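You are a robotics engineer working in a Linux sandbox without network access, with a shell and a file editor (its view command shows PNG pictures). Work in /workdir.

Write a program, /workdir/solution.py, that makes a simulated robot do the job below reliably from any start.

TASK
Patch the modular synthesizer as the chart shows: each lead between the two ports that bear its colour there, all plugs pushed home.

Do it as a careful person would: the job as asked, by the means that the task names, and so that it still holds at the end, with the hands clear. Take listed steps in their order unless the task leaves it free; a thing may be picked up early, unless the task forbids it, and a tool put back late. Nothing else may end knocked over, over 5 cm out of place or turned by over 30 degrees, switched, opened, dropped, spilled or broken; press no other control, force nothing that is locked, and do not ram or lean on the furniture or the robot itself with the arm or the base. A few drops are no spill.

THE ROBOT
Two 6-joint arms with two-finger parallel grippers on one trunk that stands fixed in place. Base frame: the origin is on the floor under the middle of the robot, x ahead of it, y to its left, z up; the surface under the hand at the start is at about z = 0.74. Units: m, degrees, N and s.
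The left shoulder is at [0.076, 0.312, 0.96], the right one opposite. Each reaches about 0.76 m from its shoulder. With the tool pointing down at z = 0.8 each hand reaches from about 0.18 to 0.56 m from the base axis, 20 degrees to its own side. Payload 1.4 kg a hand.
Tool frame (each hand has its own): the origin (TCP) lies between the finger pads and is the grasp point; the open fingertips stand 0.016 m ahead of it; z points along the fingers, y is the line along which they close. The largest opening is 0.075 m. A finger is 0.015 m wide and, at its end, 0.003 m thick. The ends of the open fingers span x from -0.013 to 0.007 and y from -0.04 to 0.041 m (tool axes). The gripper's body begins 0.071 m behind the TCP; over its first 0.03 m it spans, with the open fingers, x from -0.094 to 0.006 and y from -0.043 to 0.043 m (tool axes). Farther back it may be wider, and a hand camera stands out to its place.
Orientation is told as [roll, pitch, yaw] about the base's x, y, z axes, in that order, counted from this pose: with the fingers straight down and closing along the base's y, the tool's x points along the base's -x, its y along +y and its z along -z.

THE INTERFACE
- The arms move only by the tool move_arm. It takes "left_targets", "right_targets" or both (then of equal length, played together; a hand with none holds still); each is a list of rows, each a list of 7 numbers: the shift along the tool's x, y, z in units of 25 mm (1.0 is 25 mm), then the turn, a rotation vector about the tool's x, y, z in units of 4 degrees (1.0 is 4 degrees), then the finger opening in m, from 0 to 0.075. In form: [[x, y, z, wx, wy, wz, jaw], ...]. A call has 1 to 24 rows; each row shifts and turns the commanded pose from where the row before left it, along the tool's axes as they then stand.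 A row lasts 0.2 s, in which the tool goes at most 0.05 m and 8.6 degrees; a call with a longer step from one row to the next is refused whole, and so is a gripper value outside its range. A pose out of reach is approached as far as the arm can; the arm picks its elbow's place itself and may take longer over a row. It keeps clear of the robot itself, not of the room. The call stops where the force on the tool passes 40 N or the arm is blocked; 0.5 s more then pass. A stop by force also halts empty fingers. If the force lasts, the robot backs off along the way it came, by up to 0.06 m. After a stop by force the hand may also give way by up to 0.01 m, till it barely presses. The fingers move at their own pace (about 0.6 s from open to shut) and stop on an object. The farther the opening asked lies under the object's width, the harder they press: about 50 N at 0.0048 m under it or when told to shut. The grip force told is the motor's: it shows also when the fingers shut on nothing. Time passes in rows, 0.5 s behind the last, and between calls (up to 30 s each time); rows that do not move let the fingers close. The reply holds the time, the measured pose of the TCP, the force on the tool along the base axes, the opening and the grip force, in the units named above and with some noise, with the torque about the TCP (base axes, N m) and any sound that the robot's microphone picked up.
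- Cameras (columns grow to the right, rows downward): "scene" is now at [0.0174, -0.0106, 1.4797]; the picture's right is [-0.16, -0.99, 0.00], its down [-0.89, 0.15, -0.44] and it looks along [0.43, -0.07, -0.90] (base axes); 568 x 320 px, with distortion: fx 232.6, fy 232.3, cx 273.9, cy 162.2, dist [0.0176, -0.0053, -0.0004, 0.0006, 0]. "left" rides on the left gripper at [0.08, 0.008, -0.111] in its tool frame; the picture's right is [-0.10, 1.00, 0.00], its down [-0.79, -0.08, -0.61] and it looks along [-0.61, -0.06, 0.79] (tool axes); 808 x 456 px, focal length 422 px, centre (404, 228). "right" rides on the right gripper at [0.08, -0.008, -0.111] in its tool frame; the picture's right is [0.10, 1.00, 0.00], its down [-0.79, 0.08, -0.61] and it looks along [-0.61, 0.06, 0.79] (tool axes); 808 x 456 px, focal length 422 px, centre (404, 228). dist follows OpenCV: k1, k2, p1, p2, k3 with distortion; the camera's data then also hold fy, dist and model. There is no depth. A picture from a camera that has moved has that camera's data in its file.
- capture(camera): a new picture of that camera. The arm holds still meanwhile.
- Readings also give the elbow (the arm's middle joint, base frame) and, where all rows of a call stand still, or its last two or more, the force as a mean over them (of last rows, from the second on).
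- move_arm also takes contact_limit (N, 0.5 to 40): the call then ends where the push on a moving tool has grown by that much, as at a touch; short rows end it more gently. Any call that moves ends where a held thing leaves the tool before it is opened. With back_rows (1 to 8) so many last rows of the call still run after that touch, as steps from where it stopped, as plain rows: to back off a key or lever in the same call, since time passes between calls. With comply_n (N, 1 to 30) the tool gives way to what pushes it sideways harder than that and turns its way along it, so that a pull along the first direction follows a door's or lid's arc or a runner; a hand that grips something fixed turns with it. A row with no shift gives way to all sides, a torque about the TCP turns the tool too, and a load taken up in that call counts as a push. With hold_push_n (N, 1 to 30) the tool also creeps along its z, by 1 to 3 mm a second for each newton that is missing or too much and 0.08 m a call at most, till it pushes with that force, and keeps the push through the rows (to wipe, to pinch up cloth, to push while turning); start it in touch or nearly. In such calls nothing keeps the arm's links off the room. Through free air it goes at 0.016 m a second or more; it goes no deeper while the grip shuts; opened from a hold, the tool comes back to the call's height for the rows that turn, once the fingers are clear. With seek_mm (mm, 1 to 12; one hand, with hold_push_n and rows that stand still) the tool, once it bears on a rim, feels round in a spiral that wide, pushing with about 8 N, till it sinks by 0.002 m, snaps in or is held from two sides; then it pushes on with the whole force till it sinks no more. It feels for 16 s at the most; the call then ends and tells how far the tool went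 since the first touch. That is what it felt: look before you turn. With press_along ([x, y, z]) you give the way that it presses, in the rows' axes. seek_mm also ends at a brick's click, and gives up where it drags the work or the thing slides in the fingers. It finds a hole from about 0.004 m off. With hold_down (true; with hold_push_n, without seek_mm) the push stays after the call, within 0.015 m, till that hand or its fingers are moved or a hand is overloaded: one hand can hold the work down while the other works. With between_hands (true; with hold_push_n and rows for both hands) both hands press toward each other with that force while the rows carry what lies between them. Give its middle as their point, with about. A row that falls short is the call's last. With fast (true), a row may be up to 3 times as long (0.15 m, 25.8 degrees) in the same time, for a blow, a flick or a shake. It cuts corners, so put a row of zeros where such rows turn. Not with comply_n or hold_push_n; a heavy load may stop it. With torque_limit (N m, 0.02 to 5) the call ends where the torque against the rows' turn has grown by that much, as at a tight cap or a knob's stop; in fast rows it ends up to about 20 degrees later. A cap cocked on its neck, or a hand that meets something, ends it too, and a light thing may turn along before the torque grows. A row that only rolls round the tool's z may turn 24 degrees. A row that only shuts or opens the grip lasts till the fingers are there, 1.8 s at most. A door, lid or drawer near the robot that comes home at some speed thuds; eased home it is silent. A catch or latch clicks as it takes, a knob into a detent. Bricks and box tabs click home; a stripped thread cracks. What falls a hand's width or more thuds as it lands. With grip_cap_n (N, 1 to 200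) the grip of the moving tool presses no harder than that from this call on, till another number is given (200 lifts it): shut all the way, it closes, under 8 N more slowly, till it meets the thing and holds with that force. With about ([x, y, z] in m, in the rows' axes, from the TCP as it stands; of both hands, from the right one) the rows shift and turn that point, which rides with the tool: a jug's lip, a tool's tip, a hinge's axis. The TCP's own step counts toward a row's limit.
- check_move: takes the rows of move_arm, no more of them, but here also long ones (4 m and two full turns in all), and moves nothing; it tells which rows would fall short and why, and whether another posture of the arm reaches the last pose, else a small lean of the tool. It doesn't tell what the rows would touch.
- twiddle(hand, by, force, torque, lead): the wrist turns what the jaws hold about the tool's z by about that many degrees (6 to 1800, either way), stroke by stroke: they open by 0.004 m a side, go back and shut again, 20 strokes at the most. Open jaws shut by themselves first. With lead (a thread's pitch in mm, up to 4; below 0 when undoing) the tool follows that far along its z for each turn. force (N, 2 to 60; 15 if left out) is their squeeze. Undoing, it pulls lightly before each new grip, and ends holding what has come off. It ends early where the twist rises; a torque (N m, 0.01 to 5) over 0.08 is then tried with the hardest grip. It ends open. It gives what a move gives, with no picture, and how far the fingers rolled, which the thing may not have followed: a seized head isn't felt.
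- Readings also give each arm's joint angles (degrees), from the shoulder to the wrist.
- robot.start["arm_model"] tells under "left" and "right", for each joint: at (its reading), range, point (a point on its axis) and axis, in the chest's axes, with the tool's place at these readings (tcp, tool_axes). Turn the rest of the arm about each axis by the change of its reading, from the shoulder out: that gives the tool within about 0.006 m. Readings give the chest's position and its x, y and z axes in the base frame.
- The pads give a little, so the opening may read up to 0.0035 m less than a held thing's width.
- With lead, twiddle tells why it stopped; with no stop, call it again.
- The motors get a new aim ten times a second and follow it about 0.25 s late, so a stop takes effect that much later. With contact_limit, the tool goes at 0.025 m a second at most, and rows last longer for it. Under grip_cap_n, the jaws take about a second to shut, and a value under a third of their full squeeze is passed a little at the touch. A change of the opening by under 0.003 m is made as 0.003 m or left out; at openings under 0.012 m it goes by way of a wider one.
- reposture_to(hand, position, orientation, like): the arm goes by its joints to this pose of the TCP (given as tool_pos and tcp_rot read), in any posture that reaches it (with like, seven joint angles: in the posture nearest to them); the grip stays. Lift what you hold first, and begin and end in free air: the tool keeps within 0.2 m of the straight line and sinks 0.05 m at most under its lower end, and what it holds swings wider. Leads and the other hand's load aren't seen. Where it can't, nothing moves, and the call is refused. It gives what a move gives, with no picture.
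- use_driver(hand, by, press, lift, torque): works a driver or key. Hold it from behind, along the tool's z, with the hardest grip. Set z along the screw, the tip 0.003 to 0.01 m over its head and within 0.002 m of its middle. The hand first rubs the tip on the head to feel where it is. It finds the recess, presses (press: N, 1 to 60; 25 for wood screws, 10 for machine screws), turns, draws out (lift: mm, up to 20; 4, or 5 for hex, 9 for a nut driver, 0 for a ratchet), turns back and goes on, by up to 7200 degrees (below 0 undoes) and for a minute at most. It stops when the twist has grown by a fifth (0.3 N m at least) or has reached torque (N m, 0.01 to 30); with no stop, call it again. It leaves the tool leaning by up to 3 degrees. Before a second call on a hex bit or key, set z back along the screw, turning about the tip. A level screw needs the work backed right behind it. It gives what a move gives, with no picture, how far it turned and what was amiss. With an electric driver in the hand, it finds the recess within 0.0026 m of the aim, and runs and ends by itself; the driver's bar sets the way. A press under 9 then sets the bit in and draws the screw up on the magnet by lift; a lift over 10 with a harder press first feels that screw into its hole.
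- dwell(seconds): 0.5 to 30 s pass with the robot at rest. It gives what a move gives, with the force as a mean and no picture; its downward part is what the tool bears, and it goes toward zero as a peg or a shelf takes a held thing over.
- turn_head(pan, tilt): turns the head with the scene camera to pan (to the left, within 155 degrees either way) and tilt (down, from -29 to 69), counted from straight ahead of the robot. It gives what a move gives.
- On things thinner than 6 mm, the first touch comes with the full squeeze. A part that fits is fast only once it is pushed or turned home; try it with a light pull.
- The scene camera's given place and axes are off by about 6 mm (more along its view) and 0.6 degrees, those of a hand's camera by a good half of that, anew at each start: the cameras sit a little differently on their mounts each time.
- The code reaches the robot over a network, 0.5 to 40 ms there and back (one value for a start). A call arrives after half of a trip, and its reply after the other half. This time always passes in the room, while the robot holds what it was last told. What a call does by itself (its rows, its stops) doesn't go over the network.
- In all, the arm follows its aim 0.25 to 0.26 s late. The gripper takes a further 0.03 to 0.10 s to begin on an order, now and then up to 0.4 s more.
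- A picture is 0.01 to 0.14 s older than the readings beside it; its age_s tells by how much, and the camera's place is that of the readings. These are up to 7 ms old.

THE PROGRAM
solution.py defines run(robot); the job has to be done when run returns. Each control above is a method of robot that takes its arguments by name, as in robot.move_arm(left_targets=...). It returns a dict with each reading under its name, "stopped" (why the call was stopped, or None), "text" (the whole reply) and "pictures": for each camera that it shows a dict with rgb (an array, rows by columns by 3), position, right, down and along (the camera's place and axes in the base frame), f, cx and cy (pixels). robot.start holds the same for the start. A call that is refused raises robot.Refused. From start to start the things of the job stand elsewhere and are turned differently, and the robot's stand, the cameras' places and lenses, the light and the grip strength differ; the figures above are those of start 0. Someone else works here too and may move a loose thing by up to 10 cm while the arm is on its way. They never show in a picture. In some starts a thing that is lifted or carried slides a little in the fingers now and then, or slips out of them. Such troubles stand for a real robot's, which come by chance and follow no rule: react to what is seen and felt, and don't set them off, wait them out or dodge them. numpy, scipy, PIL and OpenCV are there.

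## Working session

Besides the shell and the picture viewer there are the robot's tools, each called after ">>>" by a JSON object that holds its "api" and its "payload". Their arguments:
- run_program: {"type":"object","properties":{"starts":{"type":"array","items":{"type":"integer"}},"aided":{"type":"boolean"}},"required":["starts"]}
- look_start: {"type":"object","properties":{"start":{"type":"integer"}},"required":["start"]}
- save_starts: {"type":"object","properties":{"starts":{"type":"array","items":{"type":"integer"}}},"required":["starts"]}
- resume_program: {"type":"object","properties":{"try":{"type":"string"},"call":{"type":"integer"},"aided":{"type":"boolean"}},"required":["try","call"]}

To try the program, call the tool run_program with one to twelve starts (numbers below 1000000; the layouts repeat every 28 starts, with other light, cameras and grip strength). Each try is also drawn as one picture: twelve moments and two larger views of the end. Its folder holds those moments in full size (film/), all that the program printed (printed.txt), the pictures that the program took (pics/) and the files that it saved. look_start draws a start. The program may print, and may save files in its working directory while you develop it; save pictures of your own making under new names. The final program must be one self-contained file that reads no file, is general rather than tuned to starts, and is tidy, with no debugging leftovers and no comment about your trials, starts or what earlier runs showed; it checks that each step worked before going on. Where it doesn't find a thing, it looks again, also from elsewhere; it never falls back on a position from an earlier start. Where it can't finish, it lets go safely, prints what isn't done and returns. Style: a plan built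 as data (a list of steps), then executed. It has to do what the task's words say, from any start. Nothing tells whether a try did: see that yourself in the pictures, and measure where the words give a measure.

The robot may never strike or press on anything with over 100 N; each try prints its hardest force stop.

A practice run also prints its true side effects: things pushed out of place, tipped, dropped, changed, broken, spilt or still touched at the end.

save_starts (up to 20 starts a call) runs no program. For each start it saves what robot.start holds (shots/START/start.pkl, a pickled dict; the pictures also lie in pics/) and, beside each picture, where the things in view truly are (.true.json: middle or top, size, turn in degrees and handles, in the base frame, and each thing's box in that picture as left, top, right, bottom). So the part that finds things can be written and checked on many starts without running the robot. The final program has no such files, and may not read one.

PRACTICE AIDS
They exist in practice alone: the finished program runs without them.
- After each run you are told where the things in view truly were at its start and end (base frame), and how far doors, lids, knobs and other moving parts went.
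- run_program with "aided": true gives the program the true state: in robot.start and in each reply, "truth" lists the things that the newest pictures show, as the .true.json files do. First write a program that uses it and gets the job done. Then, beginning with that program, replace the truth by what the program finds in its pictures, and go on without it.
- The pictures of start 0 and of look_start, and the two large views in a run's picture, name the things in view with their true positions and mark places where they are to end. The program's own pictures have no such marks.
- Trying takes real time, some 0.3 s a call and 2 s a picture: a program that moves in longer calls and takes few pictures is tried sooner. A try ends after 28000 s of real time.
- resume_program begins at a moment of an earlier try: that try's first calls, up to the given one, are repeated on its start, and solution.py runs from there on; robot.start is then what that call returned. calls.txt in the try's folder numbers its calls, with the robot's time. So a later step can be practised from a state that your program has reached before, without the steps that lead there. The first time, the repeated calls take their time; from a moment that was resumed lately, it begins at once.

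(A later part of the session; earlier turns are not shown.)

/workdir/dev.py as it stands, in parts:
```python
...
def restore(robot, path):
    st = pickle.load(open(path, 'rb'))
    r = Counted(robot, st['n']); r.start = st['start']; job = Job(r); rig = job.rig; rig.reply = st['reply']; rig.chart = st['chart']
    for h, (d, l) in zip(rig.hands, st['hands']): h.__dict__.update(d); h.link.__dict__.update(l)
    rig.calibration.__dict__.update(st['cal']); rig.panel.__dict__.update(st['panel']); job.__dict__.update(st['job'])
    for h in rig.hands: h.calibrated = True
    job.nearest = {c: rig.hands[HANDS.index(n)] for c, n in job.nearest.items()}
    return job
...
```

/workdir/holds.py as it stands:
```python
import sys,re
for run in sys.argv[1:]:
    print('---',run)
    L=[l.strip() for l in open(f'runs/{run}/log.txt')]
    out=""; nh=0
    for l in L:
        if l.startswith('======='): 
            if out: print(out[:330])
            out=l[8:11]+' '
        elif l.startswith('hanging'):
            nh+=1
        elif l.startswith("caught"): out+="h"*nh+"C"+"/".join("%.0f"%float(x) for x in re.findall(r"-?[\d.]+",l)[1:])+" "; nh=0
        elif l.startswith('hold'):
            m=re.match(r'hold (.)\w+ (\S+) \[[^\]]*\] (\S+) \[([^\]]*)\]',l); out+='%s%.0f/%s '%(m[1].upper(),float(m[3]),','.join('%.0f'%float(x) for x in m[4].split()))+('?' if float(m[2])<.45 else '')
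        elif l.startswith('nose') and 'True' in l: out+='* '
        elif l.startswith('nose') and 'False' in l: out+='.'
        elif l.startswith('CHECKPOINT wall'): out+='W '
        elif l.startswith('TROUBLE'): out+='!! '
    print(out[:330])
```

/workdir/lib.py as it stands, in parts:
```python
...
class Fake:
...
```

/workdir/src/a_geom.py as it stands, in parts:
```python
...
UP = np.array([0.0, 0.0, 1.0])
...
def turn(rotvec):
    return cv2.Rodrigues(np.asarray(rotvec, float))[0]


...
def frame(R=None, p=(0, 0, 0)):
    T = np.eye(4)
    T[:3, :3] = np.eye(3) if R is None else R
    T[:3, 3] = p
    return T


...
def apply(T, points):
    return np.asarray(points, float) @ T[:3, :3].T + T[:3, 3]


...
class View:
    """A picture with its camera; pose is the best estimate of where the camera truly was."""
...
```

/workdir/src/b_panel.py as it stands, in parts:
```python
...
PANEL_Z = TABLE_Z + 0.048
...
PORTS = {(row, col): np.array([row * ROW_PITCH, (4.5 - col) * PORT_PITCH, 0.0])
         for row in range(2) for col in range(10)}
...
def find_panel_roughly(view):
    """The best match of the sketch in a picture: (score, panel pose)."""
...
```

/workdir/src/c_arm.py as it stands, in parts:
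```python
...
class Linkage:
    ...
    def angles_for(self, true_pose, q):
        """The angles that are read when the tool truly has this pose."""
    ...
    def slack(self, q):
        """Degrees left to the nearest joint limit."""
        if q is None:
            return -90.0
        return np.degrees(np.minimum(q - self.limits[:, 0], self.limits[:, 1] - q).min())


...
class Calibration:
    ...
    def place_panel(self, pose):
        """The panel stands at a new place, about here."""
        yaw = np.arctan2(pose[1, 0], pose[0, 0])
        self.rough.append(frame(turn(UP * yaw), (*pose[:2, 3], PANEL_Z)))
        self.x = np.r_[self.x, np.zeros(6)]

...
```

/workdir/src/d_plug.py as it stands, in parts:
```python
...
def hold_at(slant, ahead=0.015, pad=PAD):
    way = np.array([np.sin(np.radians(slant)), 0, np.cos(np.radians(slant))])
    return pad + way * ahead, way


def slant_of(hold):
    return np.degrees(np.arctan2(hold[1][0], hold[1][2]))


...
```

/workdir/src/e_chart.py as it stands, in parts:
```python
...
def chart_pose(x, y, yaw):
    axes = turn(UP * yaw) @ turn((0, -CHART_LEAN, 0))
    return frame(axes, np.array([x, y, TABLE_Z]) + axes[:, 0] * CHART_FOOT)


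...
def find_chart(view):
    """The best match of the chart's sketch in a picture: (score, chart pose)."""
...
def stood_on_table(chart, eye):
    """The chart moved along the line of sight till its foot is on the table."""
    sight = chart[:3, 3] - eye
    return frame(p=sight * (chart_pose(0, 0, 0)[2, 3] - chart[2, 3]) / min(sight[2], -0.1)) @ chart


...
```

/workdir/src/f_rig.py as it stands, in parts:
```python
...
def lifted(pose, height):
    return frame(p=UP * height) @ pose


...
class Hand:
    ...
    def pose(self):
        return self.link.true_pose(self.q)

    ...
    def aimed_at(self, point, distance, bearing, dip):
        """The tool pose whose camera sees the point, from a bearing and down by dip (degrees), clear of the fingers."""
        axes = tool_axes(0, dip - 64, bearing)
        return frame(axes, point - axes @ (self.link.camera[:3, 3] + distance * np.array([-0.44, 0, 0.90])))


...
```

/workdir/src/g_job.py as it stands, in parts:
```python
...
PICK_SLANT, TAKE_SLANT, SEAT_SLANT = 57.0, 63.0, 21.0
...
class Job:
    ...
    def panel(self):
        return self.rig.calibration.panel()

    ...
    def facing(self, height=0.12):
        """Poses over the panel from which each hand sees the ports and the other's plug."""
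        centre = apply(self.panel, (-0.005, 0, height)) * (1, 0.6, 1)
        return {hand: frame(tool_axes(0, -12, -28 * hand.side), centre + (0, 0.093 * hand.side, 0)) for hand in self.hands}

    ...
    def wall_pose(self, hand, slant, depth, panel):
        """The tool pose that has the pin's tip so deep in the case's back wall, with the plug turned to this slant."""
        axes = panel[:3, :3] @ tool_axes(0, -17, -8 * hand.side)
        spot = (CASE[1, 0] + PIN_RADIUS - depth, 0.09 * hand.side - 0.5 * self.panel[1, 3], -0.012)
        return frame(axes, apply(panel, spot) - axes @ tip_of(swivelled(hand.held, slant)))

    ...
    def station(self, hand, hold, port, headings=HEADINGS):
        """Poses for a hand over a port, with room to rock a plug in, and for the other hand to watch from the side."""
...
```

```bash
cd /workdir; for d in runs/041*; do echo "-- $d"; grep 'TROUBLE\|pop\|thud\|out of reach\|PANEL MOVED\|faults' $d/log.txt | cut -c1-170 | uniq -c | head -16; done; python holds.py 041_start42018 041_start53019 041_start64020 041_start86022 041_start108024 | grep -v '^fin\|^gau\|^rea' | cut -c1-220
```

```text
-- runs/041_start108024
      1 faults {(1, 2): None}
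      1 #455 move_arm t=617.0  L 11 [0.3313, 0.1332, 0.8499] F[-0.1, -0.7, -2.8] w0.0097/50.2  ['heard: pop']
      1 #458 move_arm t=626.0  L 22 [0.3566, 0.1482, 1.2337] F[-1.5, -0.6, -3.0] w0.0097/49.8  ['heard: pop']
      1 TROUBLE a plug had come loose
      1 faults {}
-- runs/041_start20016
      1 faults {}
-- runs/041_start219025
      1 faults {}
-- runs/041_start31017
      3 TROUBLE a pose is out of reach
-- runs/041_start42018
     12 TROUBLE a pose is out of reach
-- runs/041_start53019
      1 TROUBLE the plug has slid in the fingers
      1 TROUBLE the hanging plug is not to be seen
      1 faults {}
-- runs/041_start64020
      1 faults {(1, 2): None}
      1 #458 move_arm t=605.3  L 11 [0.3659, 0.086, 0.8436] F[0.5, -0.1, -1.5] w0.0098/60.1  ['heard: pop']
      1 #461 move_arm t=614.1  L 22 [0.3545, 0.1439, 1.2312] F[-1.7, 0.0, -3.7] w0.0098/60.4  ['heard: pop']
      1 TROUBLE the hanging plug is not to be seen
      1 faults {}
-- runs/041_start75021
      1 faults {}
-- runs/041_start86022
      1 faults {(1, 2): None}
      1 #515 move_arm t=689.0  L 11 [0.3347, 0.0762, 0.8444] F[-0.8, 0.5, -1.8] w0.0097/55.7  ['heard: pop']
      1 #518 move_arm t=697.6  L 22 [0.3557, 0.1489, 1.224] F[-1.5, -0.7, -4.2] w0.0097/55.8  ['heard: pop']
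      1 TROUBLE the hanging plug is not to be seen
      1 faults {}
-- runs/041_start97023
      1 faults {}
--- 041_start42018
red hhhC67/16/-3 L57/15,1 R61/16,-6 W L22/15,2 R30/13,-3 L21/16,2 * R30/13,-2 * 
ora hhhC62/16/-6 hC63/13/1 L56/16,2 R60/14,0 W L16/17,3 R28/13,1 L16/17,3 * R30/13,1 * 
yel hhhhC64/15/-3 L61/15,-1 R57/14,1 !! L61/15,-1 R57/13,1 !! L60/15,-1 R57/14,1 !! L60/15,-1 R57/14,1 !! L60/15,-1 R57/14,1 !! L60/15,-1 R57/14,1 !! L61/15,-1 R57/14,1 !! L60/15,-1 R57/13,1 !! L60/15,-1 R57/14,1 !! L61/
gre hhhC63/17/-3 L62/17,-3 R57/13,1 !! L62/17,-3 R57/13,1 !! 
--- 041_start53019
red hhhC63/18/-2 L58/16,1 R64/17,-2 W L27/16,2 R22/15,-1 L27/16,2 * R23/15,-1 * 
ora hhhC62/15/-4 L57/14,1 R61/15,-4 W L23/15,2 R32/13,-1 L23/15,2 * R33/13,-1 * 
yel hhhhC64/16/-1 L63/16,0 R57/15,0 W L28/16,2 R24/16,2 L29/16,2 * R24/16,2 * 
gre hhhC64/15/1 L61/15,0 R57/15,-0 W L32/15,2 R20/15,0 L34/15,2 .L55/13,-0 ?!! L58/14,0 R19/15,0 W L33/14,5 R20/15,0 W L20/15,7 R19/15,0 !! hhhhC74/15/3 L20/11,-8 R20/15,0 L20/11,-8 * R19/15,0 * 
blu hhhhC63/19/-8 hC61/13/2 L57/15,0 R66/14,1 W L26/15,1 R29/14,2 L27/15,2 ........L29/14,1 * R29/14,2 * 
pur hhhC61/14/-0 L64/14,-0 R57/15,0 W L33/14,2 R26/15,2 L33/13,2 ?........L34/13,1 * R27/15,2 * 
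whi hhhC65/13/3 hC60/15/1 L64/15,4 R57/15,1 W L22/18,7 R26/15,2 hhhC44/18/1 L42/19,2 R26/15,2 W L23/20,3 R26/15,2 L23/20,3 * R28/15,2 ?* 
che 
--- 041_start64020
red hhhC62/16/-3 L56/14,2 R60/16,-4 W L22/16,3 R34/14,-0 W L22/15,3 R28/14,0 L22/15,3 * R28/14,0 * 
ora hhhC63/16/-3 L56/15,1 R58/16,-4 W L23/15,1 R31/15,-0 L24/15,1 * R30/14,-1 * 
yel hhhhC65/16/-2 L62/16,-0 R58/14,1 W L27/16,0 R26/15,1 L30/15,1 * R27/15,1 * 
gre hhhC64/16/-2 L62/16,-4 R56/16,1 W L27/15,-0 R24/17,1 L28/14,0 * R25/17,1 * 
blu hhhC62/15/-4 L56/14,1 R64/15,-2 W L27/15,2 R29/14,-0 L27/15,2 * R29/14,0 * 
pur hhhC62/15/-1 L64/15,-0 R58/15,1 W L27/14,0 R25/15,1 L28/14,0 * R26/15,2 * 
whi hhhC63/16/-0 L64/16,2 R57/14,1 W L28/16,2 R26/15,2 L30/16,2 * R27/16,3 * 
che !! 
--- 041_start86022
red hhhC59/12/2 hC64/17/-1 L56/13,1 R61/17,-3 W L29/14,2 R28/16,-0 L30/14,2 * R28/16,-0 * 
ora hhhC61/18/-8 hC62/18/-4 L56/14,2 R61/18,-4 W L26/15,3 R25/16,-0 L27/15,4 .........L33/13,2 * R25/16,-1 * 
yel hhhhC64/15/-1 L62/15,-0 R57/14,1 W L30/14,0 R28/14,2 L32/14,1 * R29/14,2 * 
gre hhhC62/15/-2 L60/15,-2 R56/14,0 W L34/14,-1 R28/14,2 W L31/14,0 R28/14,2 L31/14,0 * R29/14,2 * 
blu hhhC63/14/-4 L57/16,1 R65/15,-4 W L19/16,1 R30/13,-1 L19/17,1 * R30/13,-1 * 
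pur hhhhC62/16/-7 hC62/15/-2 L65/16,-5 R57/15,0 W L32/13,-3 R23/15,2 L33/13,-3 * R24/15,2 * 
whi hhhC63/16/2 L65/15,4 R58/14,0 W L21/18,6 R25/14,2 L22/18,6 * R25/15,2 * 
che !! 
--- 041_start108024
red hhhC62/14/-1 L57/14,1 R64/14,-0 W L26/14,1 R34/14,3 W L27/14,1 R24/15,3 L27/14,1 * R25/15,4 * 
ora hhhhC63/16/-2 L57/16,1 R61/16,-1 W L25/16,1 R29/16,0 L25/16,1 * R32/16,1 * 
yel hhhhC64/13/-2 L60/13,1 R58/15,-1 W L33/14,5 R27/14,0 L32/14,5 * R26/14,0 * 
gre hhhC62/14/-2 L61/14,-1 R57/16,-1 W L28/13,0 R25/16,1 L30/13,0 * R25/16,1 * 
blu hhhC63/15/-0 L56/14,1 R64/15,1 W L27/15,2 R25/16,3 L28/14,3 * R26/16,3 * 
pur hhhhC66/16/0 L65/17,-5 R58/16,-0 W L31/15,-3 R22/16,1 L32/14,-3 * R23/16,2 * 
whi hhhC60/15/-1 L66/15,3 R56/14,-1 W L31/16,4 R24/14,2 L32/16,4 * R21/14,1 * 
che hhhhhhC59/16/-4 L21/17,3 R55/16,-6 W L21/17,3 R30/13,-3 L21/17,4 * R32/14,-2 * !! 
```

```bash
cd /workdir; cut -c1-200 runs/041_start31017/log.txt | tail -42; python - <<'E'
import json,glob
for s in range(28):
    t=json.load(open(glob.glob(f'shots/{s}/pics/*scene.true.json')[0]))
    t=t if isinstance(t,list) else t.get('things',t)
    print(s,[(x['name'][:9],[round(v,3) for v in x.get('centre',x.get('middle'))[:2]],x.get('turn',x.get('yaw'))) for x in t if any(k in x['name'] for k in('synth','chart','tray'))])
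E
```

```text
   panel right 42 [0.8 0.5]
#11 move_arm t=15.0  R 5 [0.3619, -0.1483, 0.8739] F[-3.7, -2.2, 0.1] w0.075/0.0  
   arrived [[0.5, 0.5]]
#12 capture right
   panel right 34 [0.9 0.8]
cast [0.04171859 0.0926121 ] 5
   travel 0.07 [1]
#13 move_arm t=17.7  R 9 [0.2662, -0.397, 0.9981] F[2.2, -1.6, 1.7] w0.075/0.1  
   arrived [[1.1, 0.5]]
CHECKPOINT done 13
======= gauge the left arm
TROUBLE a pose is out of reach
CHECKPOINT trouble 13
#14 move_arm t=18.5 {'grip_cap_n': 200} L 1 [0.2509, 0.451, 1.0215] F[0.3, 0.0, 0.1] w0.075/0.1  
#15 move_arm t=19.2 {'grip_cap_n': 200} R 1 [0.2657, -0.397, 0.998] F[1.9, -1.2, 0.9] w0.075/0.1  
#16 move_arm t=20.0  L 1 [0.251, 0.451, 1.0215] F[0.6, 0.1, -0.3] w0.075/0.2 R 1 [0.2657, -0.3969, 0.998] F[2.0, -0.9, 0.1] w0.075/0.0  
   arrived [[0.0, 0.0], [0.1, 0.0]]
#17 move_arm t=20.9  L 2 [0.2501, 0.4508, 1.0226] F[-1.7, -2.1, -2.9] w0.075/0.1 R 2 [0.2457, -0.4441, 1.0184] F[-2.2, 1.9, -1.8] w0.075/0.1  
   arrived [[0.8, 0.4], [1.5, 0.8]]
#18 turn_head t=22.3 {'pan': 20, 'tilt': 60}  
#19 capture scene
survey 0.88 0.9
TROUBLE a pose is out of reach
CHECKPOINT trouble 19
#20 move_arm t=24.1 {'grip_cap_n': 200} L 1 [0.2502, 0.4508, 1.0227] F[-0.2, -0.3, -0.7] w0.075/0.1  
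#21 move_arm t=24.9 {'grip_cap_n': 200} R 1 [0.246, -0.4443, 1.0184] F[-1.7, 1.3, 0.0] w0.075/0.0  
#22 move_arm t=25.6  L 1 [0.2503, 0.4508, 1.0227] F[-0.3, -1.1, -0.7] w0.075/0.1 R 1 [0.246, -0.4443, 1.0184] F[-1.5, 1.4, -0.1] w0.075/0.1  
   arrived [[0.0, 0.0], [0.1, 0.0]]
#23 move_arm t=26.4  L 1 [0.2508, 0.451, 1.0227] F[-0.5, -0.5, 0.9] w0.075/0.1 R 1 [0.2457, -0.4463, 1.0188] F[-1.9, 2.0, -1.0] w0.075/0.0  
   arrived [[0.7, 0.3], [0.8, 0.3]]
#24 turn_head t=27.9 {'pan': -20, 'tilt': 60}  
#25 capture scene
survey 0.87 0.9
TROUBLE a pose is out of reach
CHECKPOINT trouble 25
#26 move_arm t=29.6 {'grip_cap_n': 200} L 1 [0.2508, 0.4509, 1.0226] F[-0.2, -0.2, 0.5] w0.075/0.0  
#27 move_arm t=30.3 {'grip_cap_n': 200} R 1 [0.2459, -0.4464, 1.0189] F[-2.0, 0.9, -1.4] w0.075/0.1  
#28 move_arm t=31.1  L 1 [0.2508, 0.4509, 1.0226] F[-0.8, -0.5, 0.8] w0.075/0.1 R 1 [0.2459, -0.4464, 1.0189] F[-1.8, 1.3, -0.8] w0.075/0.0  
   arrived [[0.0, 0.0], [0.1, 0.0]]
   travel 0.155 [1, 1]
#29 move_arm t=32.2  L 2 [0.2714, 0.4005, 1.0021] F[0.8, 1.2, -0.2] w0.075/0.1 R 2 [0.2649, -0.3973, 0.9973] F[2.2, -1.1, 2.3] w0.075/0.0  
   arrived [[0.1, 0.8], [1.0, 0.8]]
0 []
1 []
2 []
3 []
4 []
5 []
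6 []
7 []
8 []
9 []
10 []
11 []
12 []
13 []
14 []
15 []
16 []
17 []
18 []
19 []
20 []
21 []
22 []
23 []
24 []
25 []
26 []
27 []
```

```bash
cd /workdir; grep -n 'TROUBLE' runs/041_start42018/log.txt | head -3; awk '/TROUBLE/{c++} c<1' runs/041_start42018/log.txt | tail -22 | cut -c1-200; ls runs/041_start42018/ck*trouble*
```

```text
438:TROUBLE a pose is out of reach
452:TROUBLE a pose is out of reach
466:TROUBLE a pose is out of reach
   hanging 0.67 [ 9.2 -9.7 -2.6] [ 0.04  0.05 -1.  ] [ 1.9 -4.2  8.2] 
#171 move_arm t=232.1  L 1 [0.3731, -0.214, 0.941] F[-1.5, 3.0, -0.8] w0.04/0.1  
   arrived [[5.9, 0.6]]
#172 capture left
   hanging 0.69 [  9.6 -10.1  -2.4] [ 0.04  0.04 -1.  ] [ 4.6 -2.8  1.6] 
   settle [-2.5 -0.7 -5. ] 0.0
#173 move_arm t=233.3  L 1 [0.3704, -0.2144, 0.936] F[0.2, 0.1, 1.3] w0.04/0.0  
   settle [ 0.2 -0.3  0. ] 0.4
#174 move_arm t=234.2 {'grip_cap_n': 200} L 1 [0.3706, -0.214, 0.9355] F[0.6, 1.7, 1.0] w0.0099/52.1  
#175 capture left
   caught 0.59 64.3 [15.1 -3.1]
CHECKPOINT taken 175
#176 move_arm t=238.1  L 15 [0.3611, 0.068, 0.98] F[1.8, -0.6, -0.5] w0.0096/51.5 R 15 [0.3597, -0.1151, 0.9758] F[-1.7, -0.8, 0.0] w0.0096/52.0  
   arrived [[2.9, 0.8], [2.5, 0.5]]
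#177 move_arm t=239.3  L 3 [0.3607, 0.067, 0.9127] F[0.2, -1.3, 1.3] w0.0096/52.0 R 3 [0.3582, -0.116, 0.9052] F[-0.1, -0.3, 1.6] w0.0096/51.7  
   arrived [[5.3, 0.5], [3.4, 0.7]]
#178 capture left
#179 capture right
   panel left 31 [1.2 0.3]
   panel right 29 [1.1 0.1]
   hold left 0.69 [ 9.6 -0.2 18.5] 60.8 [15.1 -0.9] tilt 48.6 
   hold right 0.69 [ 6.7  0.2 20.3] 56.7 [13.5  1.1] tilt 45.1 
runs/041_start42018/ck_179_trouble.pkl
runs/041_start42018/ck_185_trouble.pkl
runs/041_start42018/ck_191_trouble.pkl
runs/041_start42018/ck_197_trouble.pkl
runs/041_start42018/ck_203_trouble.pkl
runs/041_start42018/ck_209_trouble.pkl
runs/041_start42018/ck_215_trouble.pkl
runs/041_start42018/ck_221_trouble.pkl
runs/041_start42018/ck_227_trouble.pkl
runs/041_start42018/ck_233_trouble.pkl
runs/041_start42018/ck_269_trouble.pkl
runs/041_start42018/ck_275_trouble.pkl
```

```bash
cd /workdir; cat lib.py | head -40; ls shots/3 shots/3/pics; python - <<'E'
import json,glob
f=glob.glob('shots/3/**/*scene*true.json',recursive=True)[0]
t=json.load(open(f)); print(type(t), str(t)[:700])
E
```

```text
import glob, pickle
src = ''.join(open(f).read() for f in sorted(glob.glob('/workdir/src/*.py'))) + open('/workdir/dev.py').read()
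exec(src)
LOG = print
def KEEP(*a): pass
np.set_printoptions(precision=3, suppress=True, linewidth=170)
class Fake:
    Refused = Exception; start = None
def make_view(rgb, pose, f, c, dist):
    d = dict(rgb=rgb, right=pose[:3, 0], down=pose[:3, 1], along=pose[:3, 2], position=pose[:3, 3], f=f[0], fy=f[1], cx=c[0] + .5, cy=c[1] + .5)
    if dist is not None: d['dist'] = dist
    return View(d)
def load_view(path):
    d = pickle.load(open(path, 'rb'))
    if isinstance(d, tuple): return make_view(*d[:5])
    v = make_view(cv2.imdecode(d['jpg'], 1)[..., ::-1], d['pose'], d['f'], d['c'], d['dist']); v.cast = d['cast']; v.meta = d
    return v
def old_job(s):
    st = pickle.load(open(f'/workdir/runs/024_start{s}/ck_survey.pkl', 'rb')); r = Fake(); r.start = st['start']; job = Job(r); rig = job.rig; rig.reply = st['reply']
    for h in rig.hands: h.link.__dict__.update(st['hands'][h.name][2]); h.commanded = h.told
    rig.calibration.__dict__.update(st['cal']); rig.panel.__dict__.update(st['panel'])
    v = load_view(f'/workdir/runs/024_start{s}/scene.pkl'); rig.chart = stood_on_table(find_chart(v)[1], v.pose[:3, 3])
    return job
shots/3:
pics
start.pkl

shots/3/pics:
000_left.json
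000_left.png
000_left.true.json
000_right.json
000_right.png
000_right.true.json
000_scene.json
000_scene.png
000_scene.true.json
<class 'dict'> {'time_s': 0.0, 'things': [{'name': 'red patch lead', 'centre': [0.393, 0.347, 0.751], 'corners': [[0.417, 0.401, 0.751], [0.389, 0.409, 0.751], [0.362, 0.278, 0.754], [0.399, 0.271, 0.754]], 'top_z': 0.754, 'box': [110, 180, 159, 196]}, {'name': 'red plug', 'centre': [0.358, 0.256, 0.754], 'size': [0.011, 0.011, 0.05], 'yaw': 21.0, 'tilt': 90, 'foot_top_z': [0.749, 0.76], 'box': [156, 192, 174, 196]}, {'name': 'red plug', 'centre': [0.395, 0.249, 0.754], 'size': [0.011, 0.011, 0.05], 'yaw': 79.0, 'tilt': 90, 'foot_top_z': [0.749, 0.76], 'box': [159, 180, 172, 184]}, {'name': 'orange patch lead', 'centre': [0.465, 0.334, 0.751], 'corners': [[0.492, 0.391, 0.751], [0.463, 0.397, 0.751], [0.43
```

```bash
cd /workdir; cat > t20.py <<'E'
from lib import *
import json
out={}
for s in range(28):
    st=pickle.load(open(f'shots/{s}/start.pkl','rb'))
    names=set()
    for cam in ('scene','left','right'):
        t=json.load(open(f'shots/{s}/pics/000_{cam}.true.json'))['things']
        for x in t:
            if 'plug' not in x['name'] and 'lead' not in x['name']: out.setdefault(s,{})[x['name']]=(x['centre'],x.get('yaw'))
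    v=View(st['pictures']['scene'])
    sc,p=find_panel_roughly(v); sc2,c=find_chart(v); c=stood_on_table(c,v.pose[:3,3])
    print(s,round(sc,2),np.round(p[:2,3],3),round(np.degrees(np.arctan2(p[1,0],p[0,0]))),round(sc2,2),np.round(c[:2,3],3),round(np.degrees(np.arctan2(-c[0,1],c[1,1]))),out.get(s))
    out[s]=(p,c)
pickle.dump(out,open('layouts.pkl','wb'))
E
python t20.py | cut -c1-200
```

```text
0 0.85 [ 0.33  -0.002] -6 0.48 [ 0.616 -0.005] 10 None
1 0.82 [ 0.366 -0.06 ] -3 0.69 [ 0.664 -0.057] 14 None
2 0.64 [ 0.343 -0.044] -3 0.59 [0.673 0.044] -21 None
3 0.72 [ 0.357 -0.059] -3 0.45 [ 0.624 -0.076] 10 None
4 0.7 [ 0.336 -0.054] 0 0.47 [ 0.664 -0.02 ] -13 None
5 0.86 [ 0.333 -0.061] -3 0.56 [ 0.634 -0.07 ] 3 None
6 0.89 [ 0.33  -0.055] -3 0.55 [ 0.641 -0.062] -9 None
7 0.72 [ 0.348 -0.059] -3 0.66 [ 0.63  -0.077] -1 None
8 0.75 [ 0.354 -0.057] 0 0.46 [ 0.669 -0.053] 10 None
9 0.82 [ 0.374 -0.051] 6 0.67 [ 0.66  -0.046] 9 None
10 0.72 [ 0.354 -0.054] 0 0.43 [0.629 0.047] -7 None
11 0.87 [ 0.327 -0.037] -12 0.9 [0.636 0.051] 3 None
12 0.82 [ 0.352 -0.049] -6 0.73 [ 0.629 -0.028] -14 None
13 0.85 [ 0.33  -0.054] -9 0.6 [ 0.66 -0.04] -7 None
14 0.69 [ 0.357 -0.063] 0 0.45 [ 0.607 -0.039] -6 None
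15 0.85 [ 0.267 -0.002] 6 0.64 [0.556 0.048] -1 None
16 0.81 [ 0.345 -0.107] -3 0.65 [ 0.651 -0.117] -6 None
17 0.82 [ 0.291 -0.002] 6 0.47 [ 0.617 -0.013] -1 None
18 0.79 [ 0.357 -0.04 ] -9 0.5 [0.651 0.011] -6 None
19 0.82 [ 0.342 -0.05 ] -3 0.56 [0.604 0.017] 9 None
20 0.8 [ 0.31  -0.045] 6 0.47 [ 0.643 -0.046] 1 None
21 0.88 [ 0.348 -0.108] 0 0.9 [ 0.634 -0.035] -14 None
22 0.91 [ 0.323 -0.039] 3 0.74 [ 0.639 -0.008] -10 None
23 0.81 [ 0.348 -0.039] 0 0.73 [0.632 0.017] -13 None
24 0.85 [ 0.361 -0.044] -6 0.8 [ 0.617 -0.047] -1 None
25 0.71 [ 0.342 -0.053] 3 0.47 [0.642 0.012] -7 None
26 0.79 [ 0.361 -0.042] -3 0.56 [ 0.63  -0.067] 4 None
27 0.83 [ 0.375 -0.048] 3 0.59 [0.603 0.004] -4 None
```

```bash
cd /workdir; cat > t21.py <<'E'
from lib import *
def job_from(path):
    r=Fake(); r.start=None
    st=pickle.load(open(path,'rb')); r.start=st['start']
    return restore(r,path)
if __name__=='__main__':
    job=job_from('runs/041_start42018/ck_179_trouble.pkl')
    print(job.panel[:3,3], np.degrees(np.arctan2(job.panel[1,0],job.panel[0,0])))
    for h in job.hands:
        print(h.name,np.degrees(h.link.offsets),np.degrees(h.link.limits).round().tolist())
        for done,depth,height in ((0,-.012,.11),(0,-.008,.02),(0,-.008,0),(1,.008,0),(1,-.01,.12)):
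            sl=slant_of(h.held)*(1-done)+SEAT_SLANT*done
            p=lifted(job.wall_pose(h,sl,depth,job.panel),height); q=h.link.angles_for(p,h.q)
            print(p[:3,3],None if q is None else np.degrees(q).round(1),h.link.slack(q))
E
python t21.py
```

```text
[ 0.363 -0.043  0.788] -9.6157968871682
left [-0.032 -0.311 -0.06  -0.204 -0.544 -1.505] [[-148.0, 173.0], [-88.0, 118.0], [2.0, 175.0], [-88.0, 88.0], [2.0, 178.0], [-118.0, 118.0]]
[0.516 0.043 0.916] None -90.0
[0.512 0.043 0.826] [29.8 57.6 53.6 52.2 93.4 13.2] 35.83278829386983
[0.512 0.043 0.806] [29.8 58.6 56.1 48.5 93.4 13.3] 39.4779520989122
[0.479 0.051 0.814] [30.9 49.3 71.9 42.3 93.7 14.3] 45.728104526750215
[0.497 0.048 0.934] [30.  53.5 36.5 73.3 93.5 13.4] 14.664838744717782
right [-0.146 -0.376 -0.2    0.601 -0.538  0.96 ] [[-148.0, 173.0], [-88.0, 118.0], [2.0, 175.0], [-88.0, 88.0], [2.0, 178.0], [-118.0, 118.0]]
[ 0.482 -0.131  0.918] [22.4 36.5 69.8 57.4 96.8 21.8] 30.646091131591
[ 0.478 -0.131  0.828] [22.8 40.2 84.7 38.9 96.9 22.2] 49.137123684527786
[ 0.478 -0.131  0.808] [22.8 42.  86.5 35.3 96.9 22.2] 52.74438387980463
[ 0.447 -0.128  0.814] [24.9 35.9 95.4 32.7 97.4 24.2] 55.316657727269224
[ 0.465 -0.131  0.934] [23.4 32.4 72.7 58.7 97.  22.7] 29.301832523209107
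```

```bash
cd /workdir; cat lg.sh; grep -n '=======\|TROUBLE\|force' runs/041_start53019/log.txt | cut -c1-260; awk '/======= green/{f=1} /======= blue/{f=0} f' runs/041_start53019/log.txt | awk '/CHECKPOINT turned/{g=1} g' | grep -v 'arrived\|capture\|panel\|travel' | cut -c1-230 | head -50
```

```text
#!/bin/bash
# lg.sh RUN [FROM-pattern] : the essentials of a log
sed -n "/${2:-^=======}/,\$p" runs/$1/log.txt | grep -v '^#.*capture\|   settle\|   arrived\|   dot\|CHECKPOINT\|   travel\|   panel [a-z]* [0-9]\|^#.*dwell' | grep -v '^#.*[0-9] *$\|^#.*contact_limit.*stopped in row.*force on the tool changed' | sed 's/move_arm //; s/{.hold_push_n[^}]*}/PUSH/' | cut -c1-${3:-190}
1:======= find the synthesizer
7:======= gauge the right arm
33:======= gauge the left arm
59:======= read the chart
69:======= red
97:#36 move_arm t=55.9 {'contact_limit': 6} L 13 [0.3363, 0.2603, 0.7688] F[-0.8, -1.4, -0.3] w0.028/0.1 stopped in row 8 (left hand): the force on the tool changed by as much as was asked; the commanded pose now li 
172:#69 move_arm t=100.5 {'contact_limit': 8} L 11 [0.2597, 0.15, 0.8193] F[-0.3, -0.2, -1.2] w0.0095/59.4 stopped in row 6 (left hand): the force on the tool changed by as much as was asked; the commanded pose now li 
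174:#70 move_arm t=104.6 {'hold_push_n': 24, 'seek_mm': 6} L 4 [0.2587, 0.1489, 0.8063] F[-5.3, 4.6, 16.8] w0.0095/59.1 stopped in row 4 (left hand): the force on the tool passed its limit at 43 N (the readings are from after the  ['the left tool went since th
196:#80 move_arm t=114.8 {'contact_limit': 8} R 11 [0.299, 0.0764, 0.8237] F[-0.4, 0.9, -1.1] w0.0097/59.1 stopped in row 9 (right hand): the force on the tool changed by as much as was asked; the commanded pose now l 
206:======= orange
230:#93 move_arm t=132.5 {'contact_limit': 6} L 13 [0.3695, 0.2581, 0.7681] F[1.6, 0.0, -0.9] w0.028/0.1 stopped in row 8 (left hand): the force on the tool changed by as much as was asked; the commanded pose now li 
306:#126 move_arm t=176.8 {'contact_limit': 8} L 11 [0.2923, 0.152, 0.8127] F[0.3, 0.3, -0.4] w0.0097/59.0 stopped in row 9 (left hand): the force on the tool changed by as much as was asked; the commanded pose now li 
329:#136 move_arm t=188.4 {'contact_limit': 8} R 11 [0.2683, 0.0397, 0.8183] F[-0.1, -0.9, -3.1] w0.0097/58.7 stopped in row 10 (right hand): the force on the tool changed by as much as was asked; the commanded pose now  
339:======= yellow
377:#152 move_arm t=211.4 {'contact_limit': 6} R 13 [0.3281, -0.2709, 0.7628] F[-0.2, 0.6, -0.6] w0.028/0.0 stopped in row 7 (right hand): the force on the tool changed by as much as was asked; the commanded pose now l 
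456:#187 move_arm t=256.9 {'contact_limit': 8} L 11 [0.2682, 0.0923, 0.8189] F[-1.2, 0.0, -1.0] w0.0095/59.4 stopped in row 6 (left hand): the force on the tool changed by as much as was asked; the commanded pose now li 
462:#190 move_arm t=260.7 {'contact_limit': 8} L 11 [0.2674, 0.0917, 0.8152] F[2.0, -1.3, -3.4] w0.0095/59.3 stopped in row 9 (left hand): the force on the tool changed by as much as was asked; the commanded pose now li 
485:#200 move_arm t=272.2 {'contact_limit': 8} R 11 [0.3053, 0.0128, 0.8221] F[-0.1, 0.2, -1.9] w0.0097/59.3 stopped in row 9 (right hand): the force on the tool changed by as much as was asked; the commanded pose now l 
495:======= green
519:#213 move_arm t=289.8 {'contact_limit': 6} R 13 [0.3984, -0.2742, 0.7629] F[-1.0, -0.1, -1.7] w0.028/0.0 stopped in row 9 (right hand): the force on the tool changed by as much as was asked; the commanded pose now l 
596:#247 move_arm t=335.2 {'contact_limit': 8} L 11 [0.2691, 0.1158, 0.8177] F[0.3, 0.1, 0.9] w0.0097/59.3 stopped in row 7 (left hand): the force on the tool changed by as much as was asked; the commanded pose now li 
606:#252 move_arm t=340.3 {'contact_limit': 8} L 11 [0.2674, 0.1171, 0.8179] F[0.4, 0.4, 1.3] w0.0097/58.4 stopped in row 8 (left hand): the force on the tool changed by as much as was asked; the commanded pose now li 
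616:#257 move_arm t=345.4 {'contact_limit': 8} L 11 [0.2667, 0.1188, 0.8182] F[-0.5, 1.2, 1.0] w0.0097/58.7 stopped in row 8 (left hand): the force on the tool changed by as much as was asked; the commanded pose now li 
629:TROUBLE the plug has slid in the fingers
688:TROUBLE the hanging plug is not to be seen
739:#312 move_arm t=424.9 {'contact_limit': 8} L 11 [0.2692, 0.113, 0.8133] F[-0.3, -1.3, -1.8] w0.0097/59.0 stopped in row 8 (left hand): the force on the tool changed by as much as was asked; the commanded pose now li 
763:#323 move_arm t=437.6 {'contact_limit': 8} R 11 [0.3125, -0.0458, 0.8189] F[-0.8, -1.6, -1.5] w0.0097/59.2 stopped in row 10 (right hand): the force on the tool changed by as much as was asked; the commanded pose now  
773:======= blue
798:#337 move_arm t=455.3 {'contact_limit': 6} L 13 [0.2626, 0.2566, 0.7711] F[0.1, 0.3, -1.6] w0.028/0.0 stopped in row 8 (left hand): the force on the tool changed by as much as was asked; the commanded pose now li 
887:#378 move_arm t=505.4 {'contact_limit': 8} L 11 [0.3123, 0.0032, 0.8137] F[0.5, 0.3, 1.0] w0.0097/59.5 stopped in row 10 (left hand): the force on the tool changed by as much as was asked; the commanded pose now l 
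942:#403 move_arm t=539.5 {'contact_limit': 8} L 11 [0.3158, 0.0044, 0.8133] F[-1.5, 0.1, -1.8] w0.0097/59.0 stopped in row 9 (left hand): the force on the tool changed by as much as was asked; the commanded pose now li 
966:#414 move_arm t=552.1 {'contact_limit': 8} R 11 [0.2821, -0.0848, 0.818] F[0.0, -1.2, -3.6] w0.0097/58.9 stopped in row 8 (right hand): the force on the tool changed by as much as was asked; the commanded pose now l 
976:======= purple
1001:#428 move_arm t=570.5 {'contact_limit': 6} R 13 [0.2239, -0.2646, 0.7643] F[1.1, 0.7, -1.5] w0.028/0.1 stopped in row 8 (right hand): the force on the tool changed by as much as was asked; the commanded pose now l 
1077:#462 move_arm t=616.9 {'contact_limit': 8} L 11 [0.2762, 0.0317, 0.8143] F[-1.0, 1.0, 1.3] w0.0097/58.5 stopped in row 7 (left hand): the force on the tool changed by as much as was asked; the commanded pose now li 
1085:#466 move_arm t=624.7 {'hold_push_n': 30, 'about': [0.0017610859858681136, 0.0001555889111902476, 0.024135047424268037]} L 8 [0.2761, 0.0313, 0.8037] F[-3.7, 4.7, 16.8] w0.0097/59.5 stopped in row 5 (left hand): the force on the tool passed its limit at 4
1087:#467 move_arm t=625.9 {'hold_push_n': 30, 'about': [0.0017610859858681136, 0.0001555889111902476, 0.024135047424268037]} L 8 [0.2761, 0.0311, 0.8035] F[-4.9, 8.3, 16.3] w0.0097/59.2 stopped in row 4 (left hand): the force on the tool passed its limit at 4
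1089:#468 move_arm t=626.9 {'hold_push_n': 30, 'about': [0.0017610859858681136, 0.0001555889111902476, 0.024135047424268037]} L 8 [0.2761, 0.0311, 0.8034] F[-5.8, 8.1, 18.6] w0.0097/59.7 stopped in row 3 (left hand): the force on the tool passed its limit at 4
1091:#469 move_arm t=628.0 {'hold_push_n': 30, 'about': [0.0017610859858681136, 0.0001555889111902476, 0.024135047424268037]} L 8 [0.2762, 0.0309, 0.8033] F[-5.4, 8.0, 18.2] w0.0097/59.5 stopped in row 3 (left hand): the force on the tool passed its limit at 4
1132:#488 move_arm t=647.5 {'contact_limit': 8} L 11 [0.2769, 0.0315, 0.8114] F[1.4, -0.6, -3.7] w0.0097/58.4 stopped in row 8 (left hand): the force on the tool changed by as much as was asked; the commanded pose now li 
1153:#497 move_arm t=658.9 {'contact_limit': 8} R 11 [0.318, -0.1082, 0.8169] F[-0.4, 0.0, 0.1] w0.0095/59.3 stopped in row 10 (right hand): the force on the tool changed by as much as was asked; the commanded pose now  
1163:======= white
1193:#511 move_arm t=677.6 {'contact_limit': 6} R 13 [0.2956, -0.2684, 0.7635] F[1.3, -1.0, -1.0] w0.028/0.1 stopped in row 8 (right hand): the force on the tool changed by as much as was asked; the commanded pose now l 
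1331:#575 move_arm t=760.6 {'contact_limit': 8} L 11 [0.2816, -0.0279, 0.8217] F[2.7, -2.2, -1.0] w0.0097/59.0 stopped in row 9 (left hand): the force on the tool changed by as much as was asked; the commanded pose now li 
1356:#586 move_arm t=773.3 {'contact_limit': 8} R 11 [0.3207, -0.1396, 0.819] F[-0.2, 1.2, -3.0] w0.0097/59.1 stopped in row 8 (right hand): the force on the tool changed by as much as was asked; the commanded pose now l 
1366:======= check that all plugs are home
CHECKPOINT turned 239
#240 move_arm t=329.2  L 8 [0.2631, 0.1214, 0.8325] F[0.3, -0.3, 2.4] w0.0097/59.2 R 8 [0.2682, -0.0449, 0.8829] F[0.3, -0.7, 1.3] w0.0097/59.0  
CHECKPOINT over 240
   hold left 0.621 [ 2.3 -0.  26. ] 33.5 [15.2  2.5] tilt 1.6 
   tip - port [-0.1  0.8 13.5] [-0.01  0.03 -1.  ]
#243 move_arm t=330.9  L 1 [0.2648, 0.1211, 0.8283] F[1.1, -1.9, 1.3] w0.0097/58.8  
   settle [-2.2  0.6 -4.1] 0.3
#244 move_arm t=331.7  L 1 [0.2644, 0.1198, 0.8253] F[1.2, 0.4, 3.2] w0.0097/59.3  
   settle [-1.7  1.8 -1.3] 1.2
#245 move_arm t=332.4  L 1 [0.2645, 0.1213, 0.8235] F[2.7, -1.2, 0.7] w0.0097/59.1  
   settle [-1.9  0.3  0.4] 1.4
#246 move_arm t=333.2  L 1 [0.2629, 0.1208, 0.8239] F[2.9, -0.3, 2.8] w0.0097/58.3  
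#247 move_arm t=335.2 {'contact_limit': 8} L 11 [0.2691, 0.1158, 0.8177] F[0.3, 0.1, 0.9] w0.0097/59.3 stopped in row 7 (left hand): the force on the tool changed by as much as was asked; the commanded pose now li 
   nose 14.9 [ 7.8 -6.7  1.1]
#248 move_arm t=335.9  L 1 [0.2663, 0.1185, 0.8226] F[-0.2, 0.1, -1.7] w0.0097/59.4  
#249 move_arm t=336.7  L 1 [0.2629, 0.1222, 0.8238] F[0.1, -0.3, -1.3] w0.0097/59.4  
   settle [-2.2  1.2  0.3] 0.8
#250 move_arm t=337.4  L 1 [0.2619, 0.1233, 0.8251] F[3.0, -1.4, -0.5] w0.0097/59.0  
   settle [-1.2  0.1 -1. ] 0.9
#251 move_arm t=338.2  L 1 [0.2604, 0.1236, 0.8244] F[3.7, -1.1, 0.0] w0.0097/59.2  
   settle [ 0.3 -0.2 -0.4] 1.1
#252 move_arm t=340.3 {'contact_limit': 8} L 11 [0.2674, 0.1171, 0.8179] F[0.4, 0.4, 1.3] w0.0097/58.4 stopped in row 8 (left hand): the force on the tool changed by as much as was asked; the commanded pose now li 
   nose 14.9 [ 6.  -5.2  1.1]
#253 move_arm t=341.1  L 1 [0.265, 0.1195, 0.823] F[0.7, 0.0, -2.5] w0.0097/58.8  
#254 move_arm t=341.8  L 1 [0.2613, 0.1246, 0.8249] F[-0.3, -1.7, -1.5] w0.0097/59.3  
   settle [-2.4  0.6 -0.8] 0.9
#255 move_arm t=342.6  L 1 [0.2604, 0.1247, 0.8247] F[2.8, -1.8, 0.0] w0.0097/59.3  
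   settle [-1.5  0.5 -0.7] 1.0
#256 move_arm t=343.3  L 1 [0.2596, 0.1248, 0.8243] F[0.7, 0.4, 0.8] w0.0097/59.2  
   settle [-0.7  0.4 -0.3] 1.3
#257 move_arm t=345.4 {'contact_limit': 8} L 11 [0.2667, 0.1188, 0.8182] F[-0.5, 1.2, 1.0] w0.0097/58.7 stopped in row 8 (left hand): the force on the tool changed by as much as was asked; the commanded pose now li 
   nose 15.2 [ 5.5 -3.4  1.4]
#258 move_arm t=358.8 {'hold_push_n': 24, 'seek_mm': 6} L 4 [0.2624, 0.1266, 0.8102] F[-2.7, 3.5, 16.8] w0.0097/59.3  ['the left tool went since the first touch: [-0.0042, 0.0081, -0.0029]']
   nose 9.2 False
#259 move_arm t=360.9  L 8 [0.2467, 0.1368, 0.8334] F[0.7, -0.9, -2.0] w0.0097/59.1  
#260 move_arm t=361.9  L 2 [0.2642, 0.1221, 0.8285] F[-0.5, -0.7, 1.6] w0.0097/59.1 R 2 [0.2683, -0.0459, 0.8817] F[0.5, 0.6, 1.7] w0.0097/59.7  
CHECKPOINT over 260
   hold left 0.43 [ 7.2 -0.3 19.3] 54.7 [13.4 -0.5] tilt 21.1 
TROUBLE the plug has slid in the fingers
CHECKPOINT trouble 262
#263 move_arm t=363.9 {'grip_cap_n': 200} L 1 [0.264, 0.1223, 0.8284] F[-0.2, -0.2, 1.6] w0.0097/58.6  
#264 move_arm t=364.6 {'grip_cap_n': 200} R 1 [0.2682, -0.0461, 0.8815] F[0.4, -0.5, 1.1] w0.0097/59.1  
#265 move_arm t=366.2  L 5 [0.2661, 0.1232, 0.9139] F[-0.8, -0.9, -2.0] w0.0097/59.3 R 5 [0.269, -0.0455, 0.9214] F[0.8, -0.3, -1.7] w0.0097/58.8  
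#266 move_arm t=368.0  L 6 [0.2747, 0.104, 0.9086] F[-2.5, 2.7, -0.7] w0.0097/58.7 R 6 [0.2765, -0.091, 0.9083] F[1.7, 2.3, -0.8] w0.0097/59.7  
   hold left 0.68 [ 7.3  0.  19.5] 57.5 [13.6  0.3] tilt 45.3 
   hold right 0.8 [ 0.8  0.1 26. ] 19.2 [14.8  0.1] tilt 7.0 
#269 move_arm t=371.4  L 7 [0.3971, 0.1101, 0.8053] F[0.1, 0.3, 1.3] w0.0097/59.0 R 7 [0.4038, -0.0714, 0.8158] F[0.3, 0.1, 1.7] w0.0097/59.4  
CHECKPOINT wall 269
#270 move_arm t=372.7 {'grip_cap_n': 3} L 1 [0.397, 0.1108, 0.8044] F[-0.1, -0.7, 0.6] w0.0106/6.4  
#271 move_arm t=375.4 {'contact_limit': 25} L 11 [0.3771, 0.1097, 0.8116] F[5.5, 0.1, -0.3] w0.0107/4.7  
```

```bash
cd /workdir; cat > t22.py <<'E'
from t21 import *
import sys
job=job_from('runs/041_start42018/ck_179_trouble.pkl'); rig=job.rig
def setp(x,y,yaw):
    rig.calibration.place_panel(frame(turn(UP*np.radians(yaw)),(x,y,PANEL_Z))); rig.chart=chart_pose(max(x+0.19,0.50),y*0.5,0)
def sl(h,p): return int(h.link.slack(h.link.angles_for(p,h.q)))
if __name__=='__main__':
  for x,y,yaw in [(.26,0,6),(.26,-.08,-8),(.26,.05,0),(.35,-.11,0),(.36,-.04,-10),(.38,-.05,6),(.38,-.06,-12),(.39,-.12,-10),(.39,0.03,10),(.42,-.05,0),(.35,-.16,0),(.35,.1,0)]:
    setp(x,y,yaw); print('---',x,y,yaw)
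    for h in job.hands:
        cal=[sl(h,h.aimed_at(apply(job.panel,(0.03,yy*h.side,0)),d,b*h.side,dip)) for yy,d,b,dip in ((0, .28, 0, 56), (-.05, .22, -35, 55), (.06, .2, -80, 62),(0, .24, -10, 42), (.05, .22, 20, 60))]
        h.held=hold_at(64)
        wall=[sl(h,lifted(job.wall_pose(h,s,d,job.panel),z)) for s,d,z in ((64,-.012,.11),(64,-.008,.02),(21,.008,0),(21,-.01,.12))]
        fac=[sl(h,job.facing(z)[h]) for z in (.12,.19)]
        st=[]
        for port in PORTS:
            if (port[1]<=5 if h.side>0 else port[1]>=2):
                try: o=job.station(h,hold_at(28),port); st.append('.' if min(sl(h,lifted(o[h],.08)),sl(h.other,lifted(o[h.other],.03)))>1 else 'h')
                except Trouble: st.append('X')
        print(h.name[0],'cal',cal,'wall',wall,'fac',fac,''.join(st))
E
time python t22.py
```

```text
--- 0.26 0 6
l cal [25, 36, 38, 48, 34] wall [37, 56, 58, 34] fac [39, 23] ............
r cal [26, 36, 38, 48, 34] wall [37, 55, 61, 34] fac [40, 24] ................
--- 0.26 -0.08 -8
l cal [16, 23, 29, 40, 26] wall [32, 50, 56, 30] fac [38, 22] ............
r cal [30, 43, 42, 43, 39] wall [40, 60, 52, 37] fac [40, 24] ................
--- 0.26 0.05 0
l cal [28, 40, 40, 50, 37] wall [38, 57, 57, 35] fac [39, 23] ............
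r cal [21, 30, 34, 44, 30] wall [36, 54, 59, 33] fac [39, 23] ................
--- 0.35 -0.11 0
l cal [-90, -90, 15, 34, 11] wall [18, 39, 47, 19] fac [33, 17] ............
r cal [30, 40, 38, 51, 35] wall [32, 51, 57, 31] fac [39, 24] ................
--- 0.36 -0.04 -10
l cal [14, 19, 23, 43, 20] wall [11, 36, 46, 16] fac [35, 19] ............
r cal [25, 32, 34, 53, 31] wall [31, 49, 55, 29] fac [38, 22] ................
--- 0.38 -0.05 6
l cal [11, 5, 22, 42, 18] wall [20, 40, 48, 20] fac [33, 17] ............
r cal [24, 32, 31, 52, 28] wall [21, 42, 50, 22] fac [37, 21] ................
--- 0.38 -0.06 -12
l cal [6, -90, 15, 40, 12] wall [-90, 24, 40, -90] fac [33, 17] ............
r cal [26, 32, 34, 54, 31] wall [28, 47, 53, 27] fac [37, 22] ................
--- 0.39 -0.12 -10
l cal [-90, -90, -90, 27, -90] wall [-90, -90, 32, -90] fac [29, 12] ............
r cal [29, 36, 35, 57, 33] wall [27, 46, 53, 27] fac [37, 22] ...............h
--- 0.39 0.03 10
l cal [21, 26, 30, 51, 27] wall [24, 43, 50, 24] fac [35, 19] ............
r cal [12, 16, 20, 44, 17] wall [-90, 29, 42, -90] fac [34, 18] ................
--- 0.42 -0.05 0
l cal [-3, -90, 12, 39, 7] wall [-90, 23, 38, -90] fac [29, 13] ............
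r cal [20, 26, 26, 51, 23] wall [-90, 34, 45, 12] fac [34, 18] ................
--- 0.35 -0.16 0
l cal [-90, -90, -90, 22, -90] wall [11, 35, 44, 14] fac [30, 14] ............
r cal [32, 42, 39, 45, 37] wall [33, 52, 58, 32] fac [40, 24] .......h.......h
--- 0.35 0.1 0
l cal [29, 38, 36, 53, 34] wall [31, 49, 56, 30] fac [39, 23] ............
r cal [1, -90, 18, 37, 14] wall [20, 41, 48, 21] fac [34, 18] ................
real	0m14.474s
user	0m14.454s
sys	0m0.160s
```

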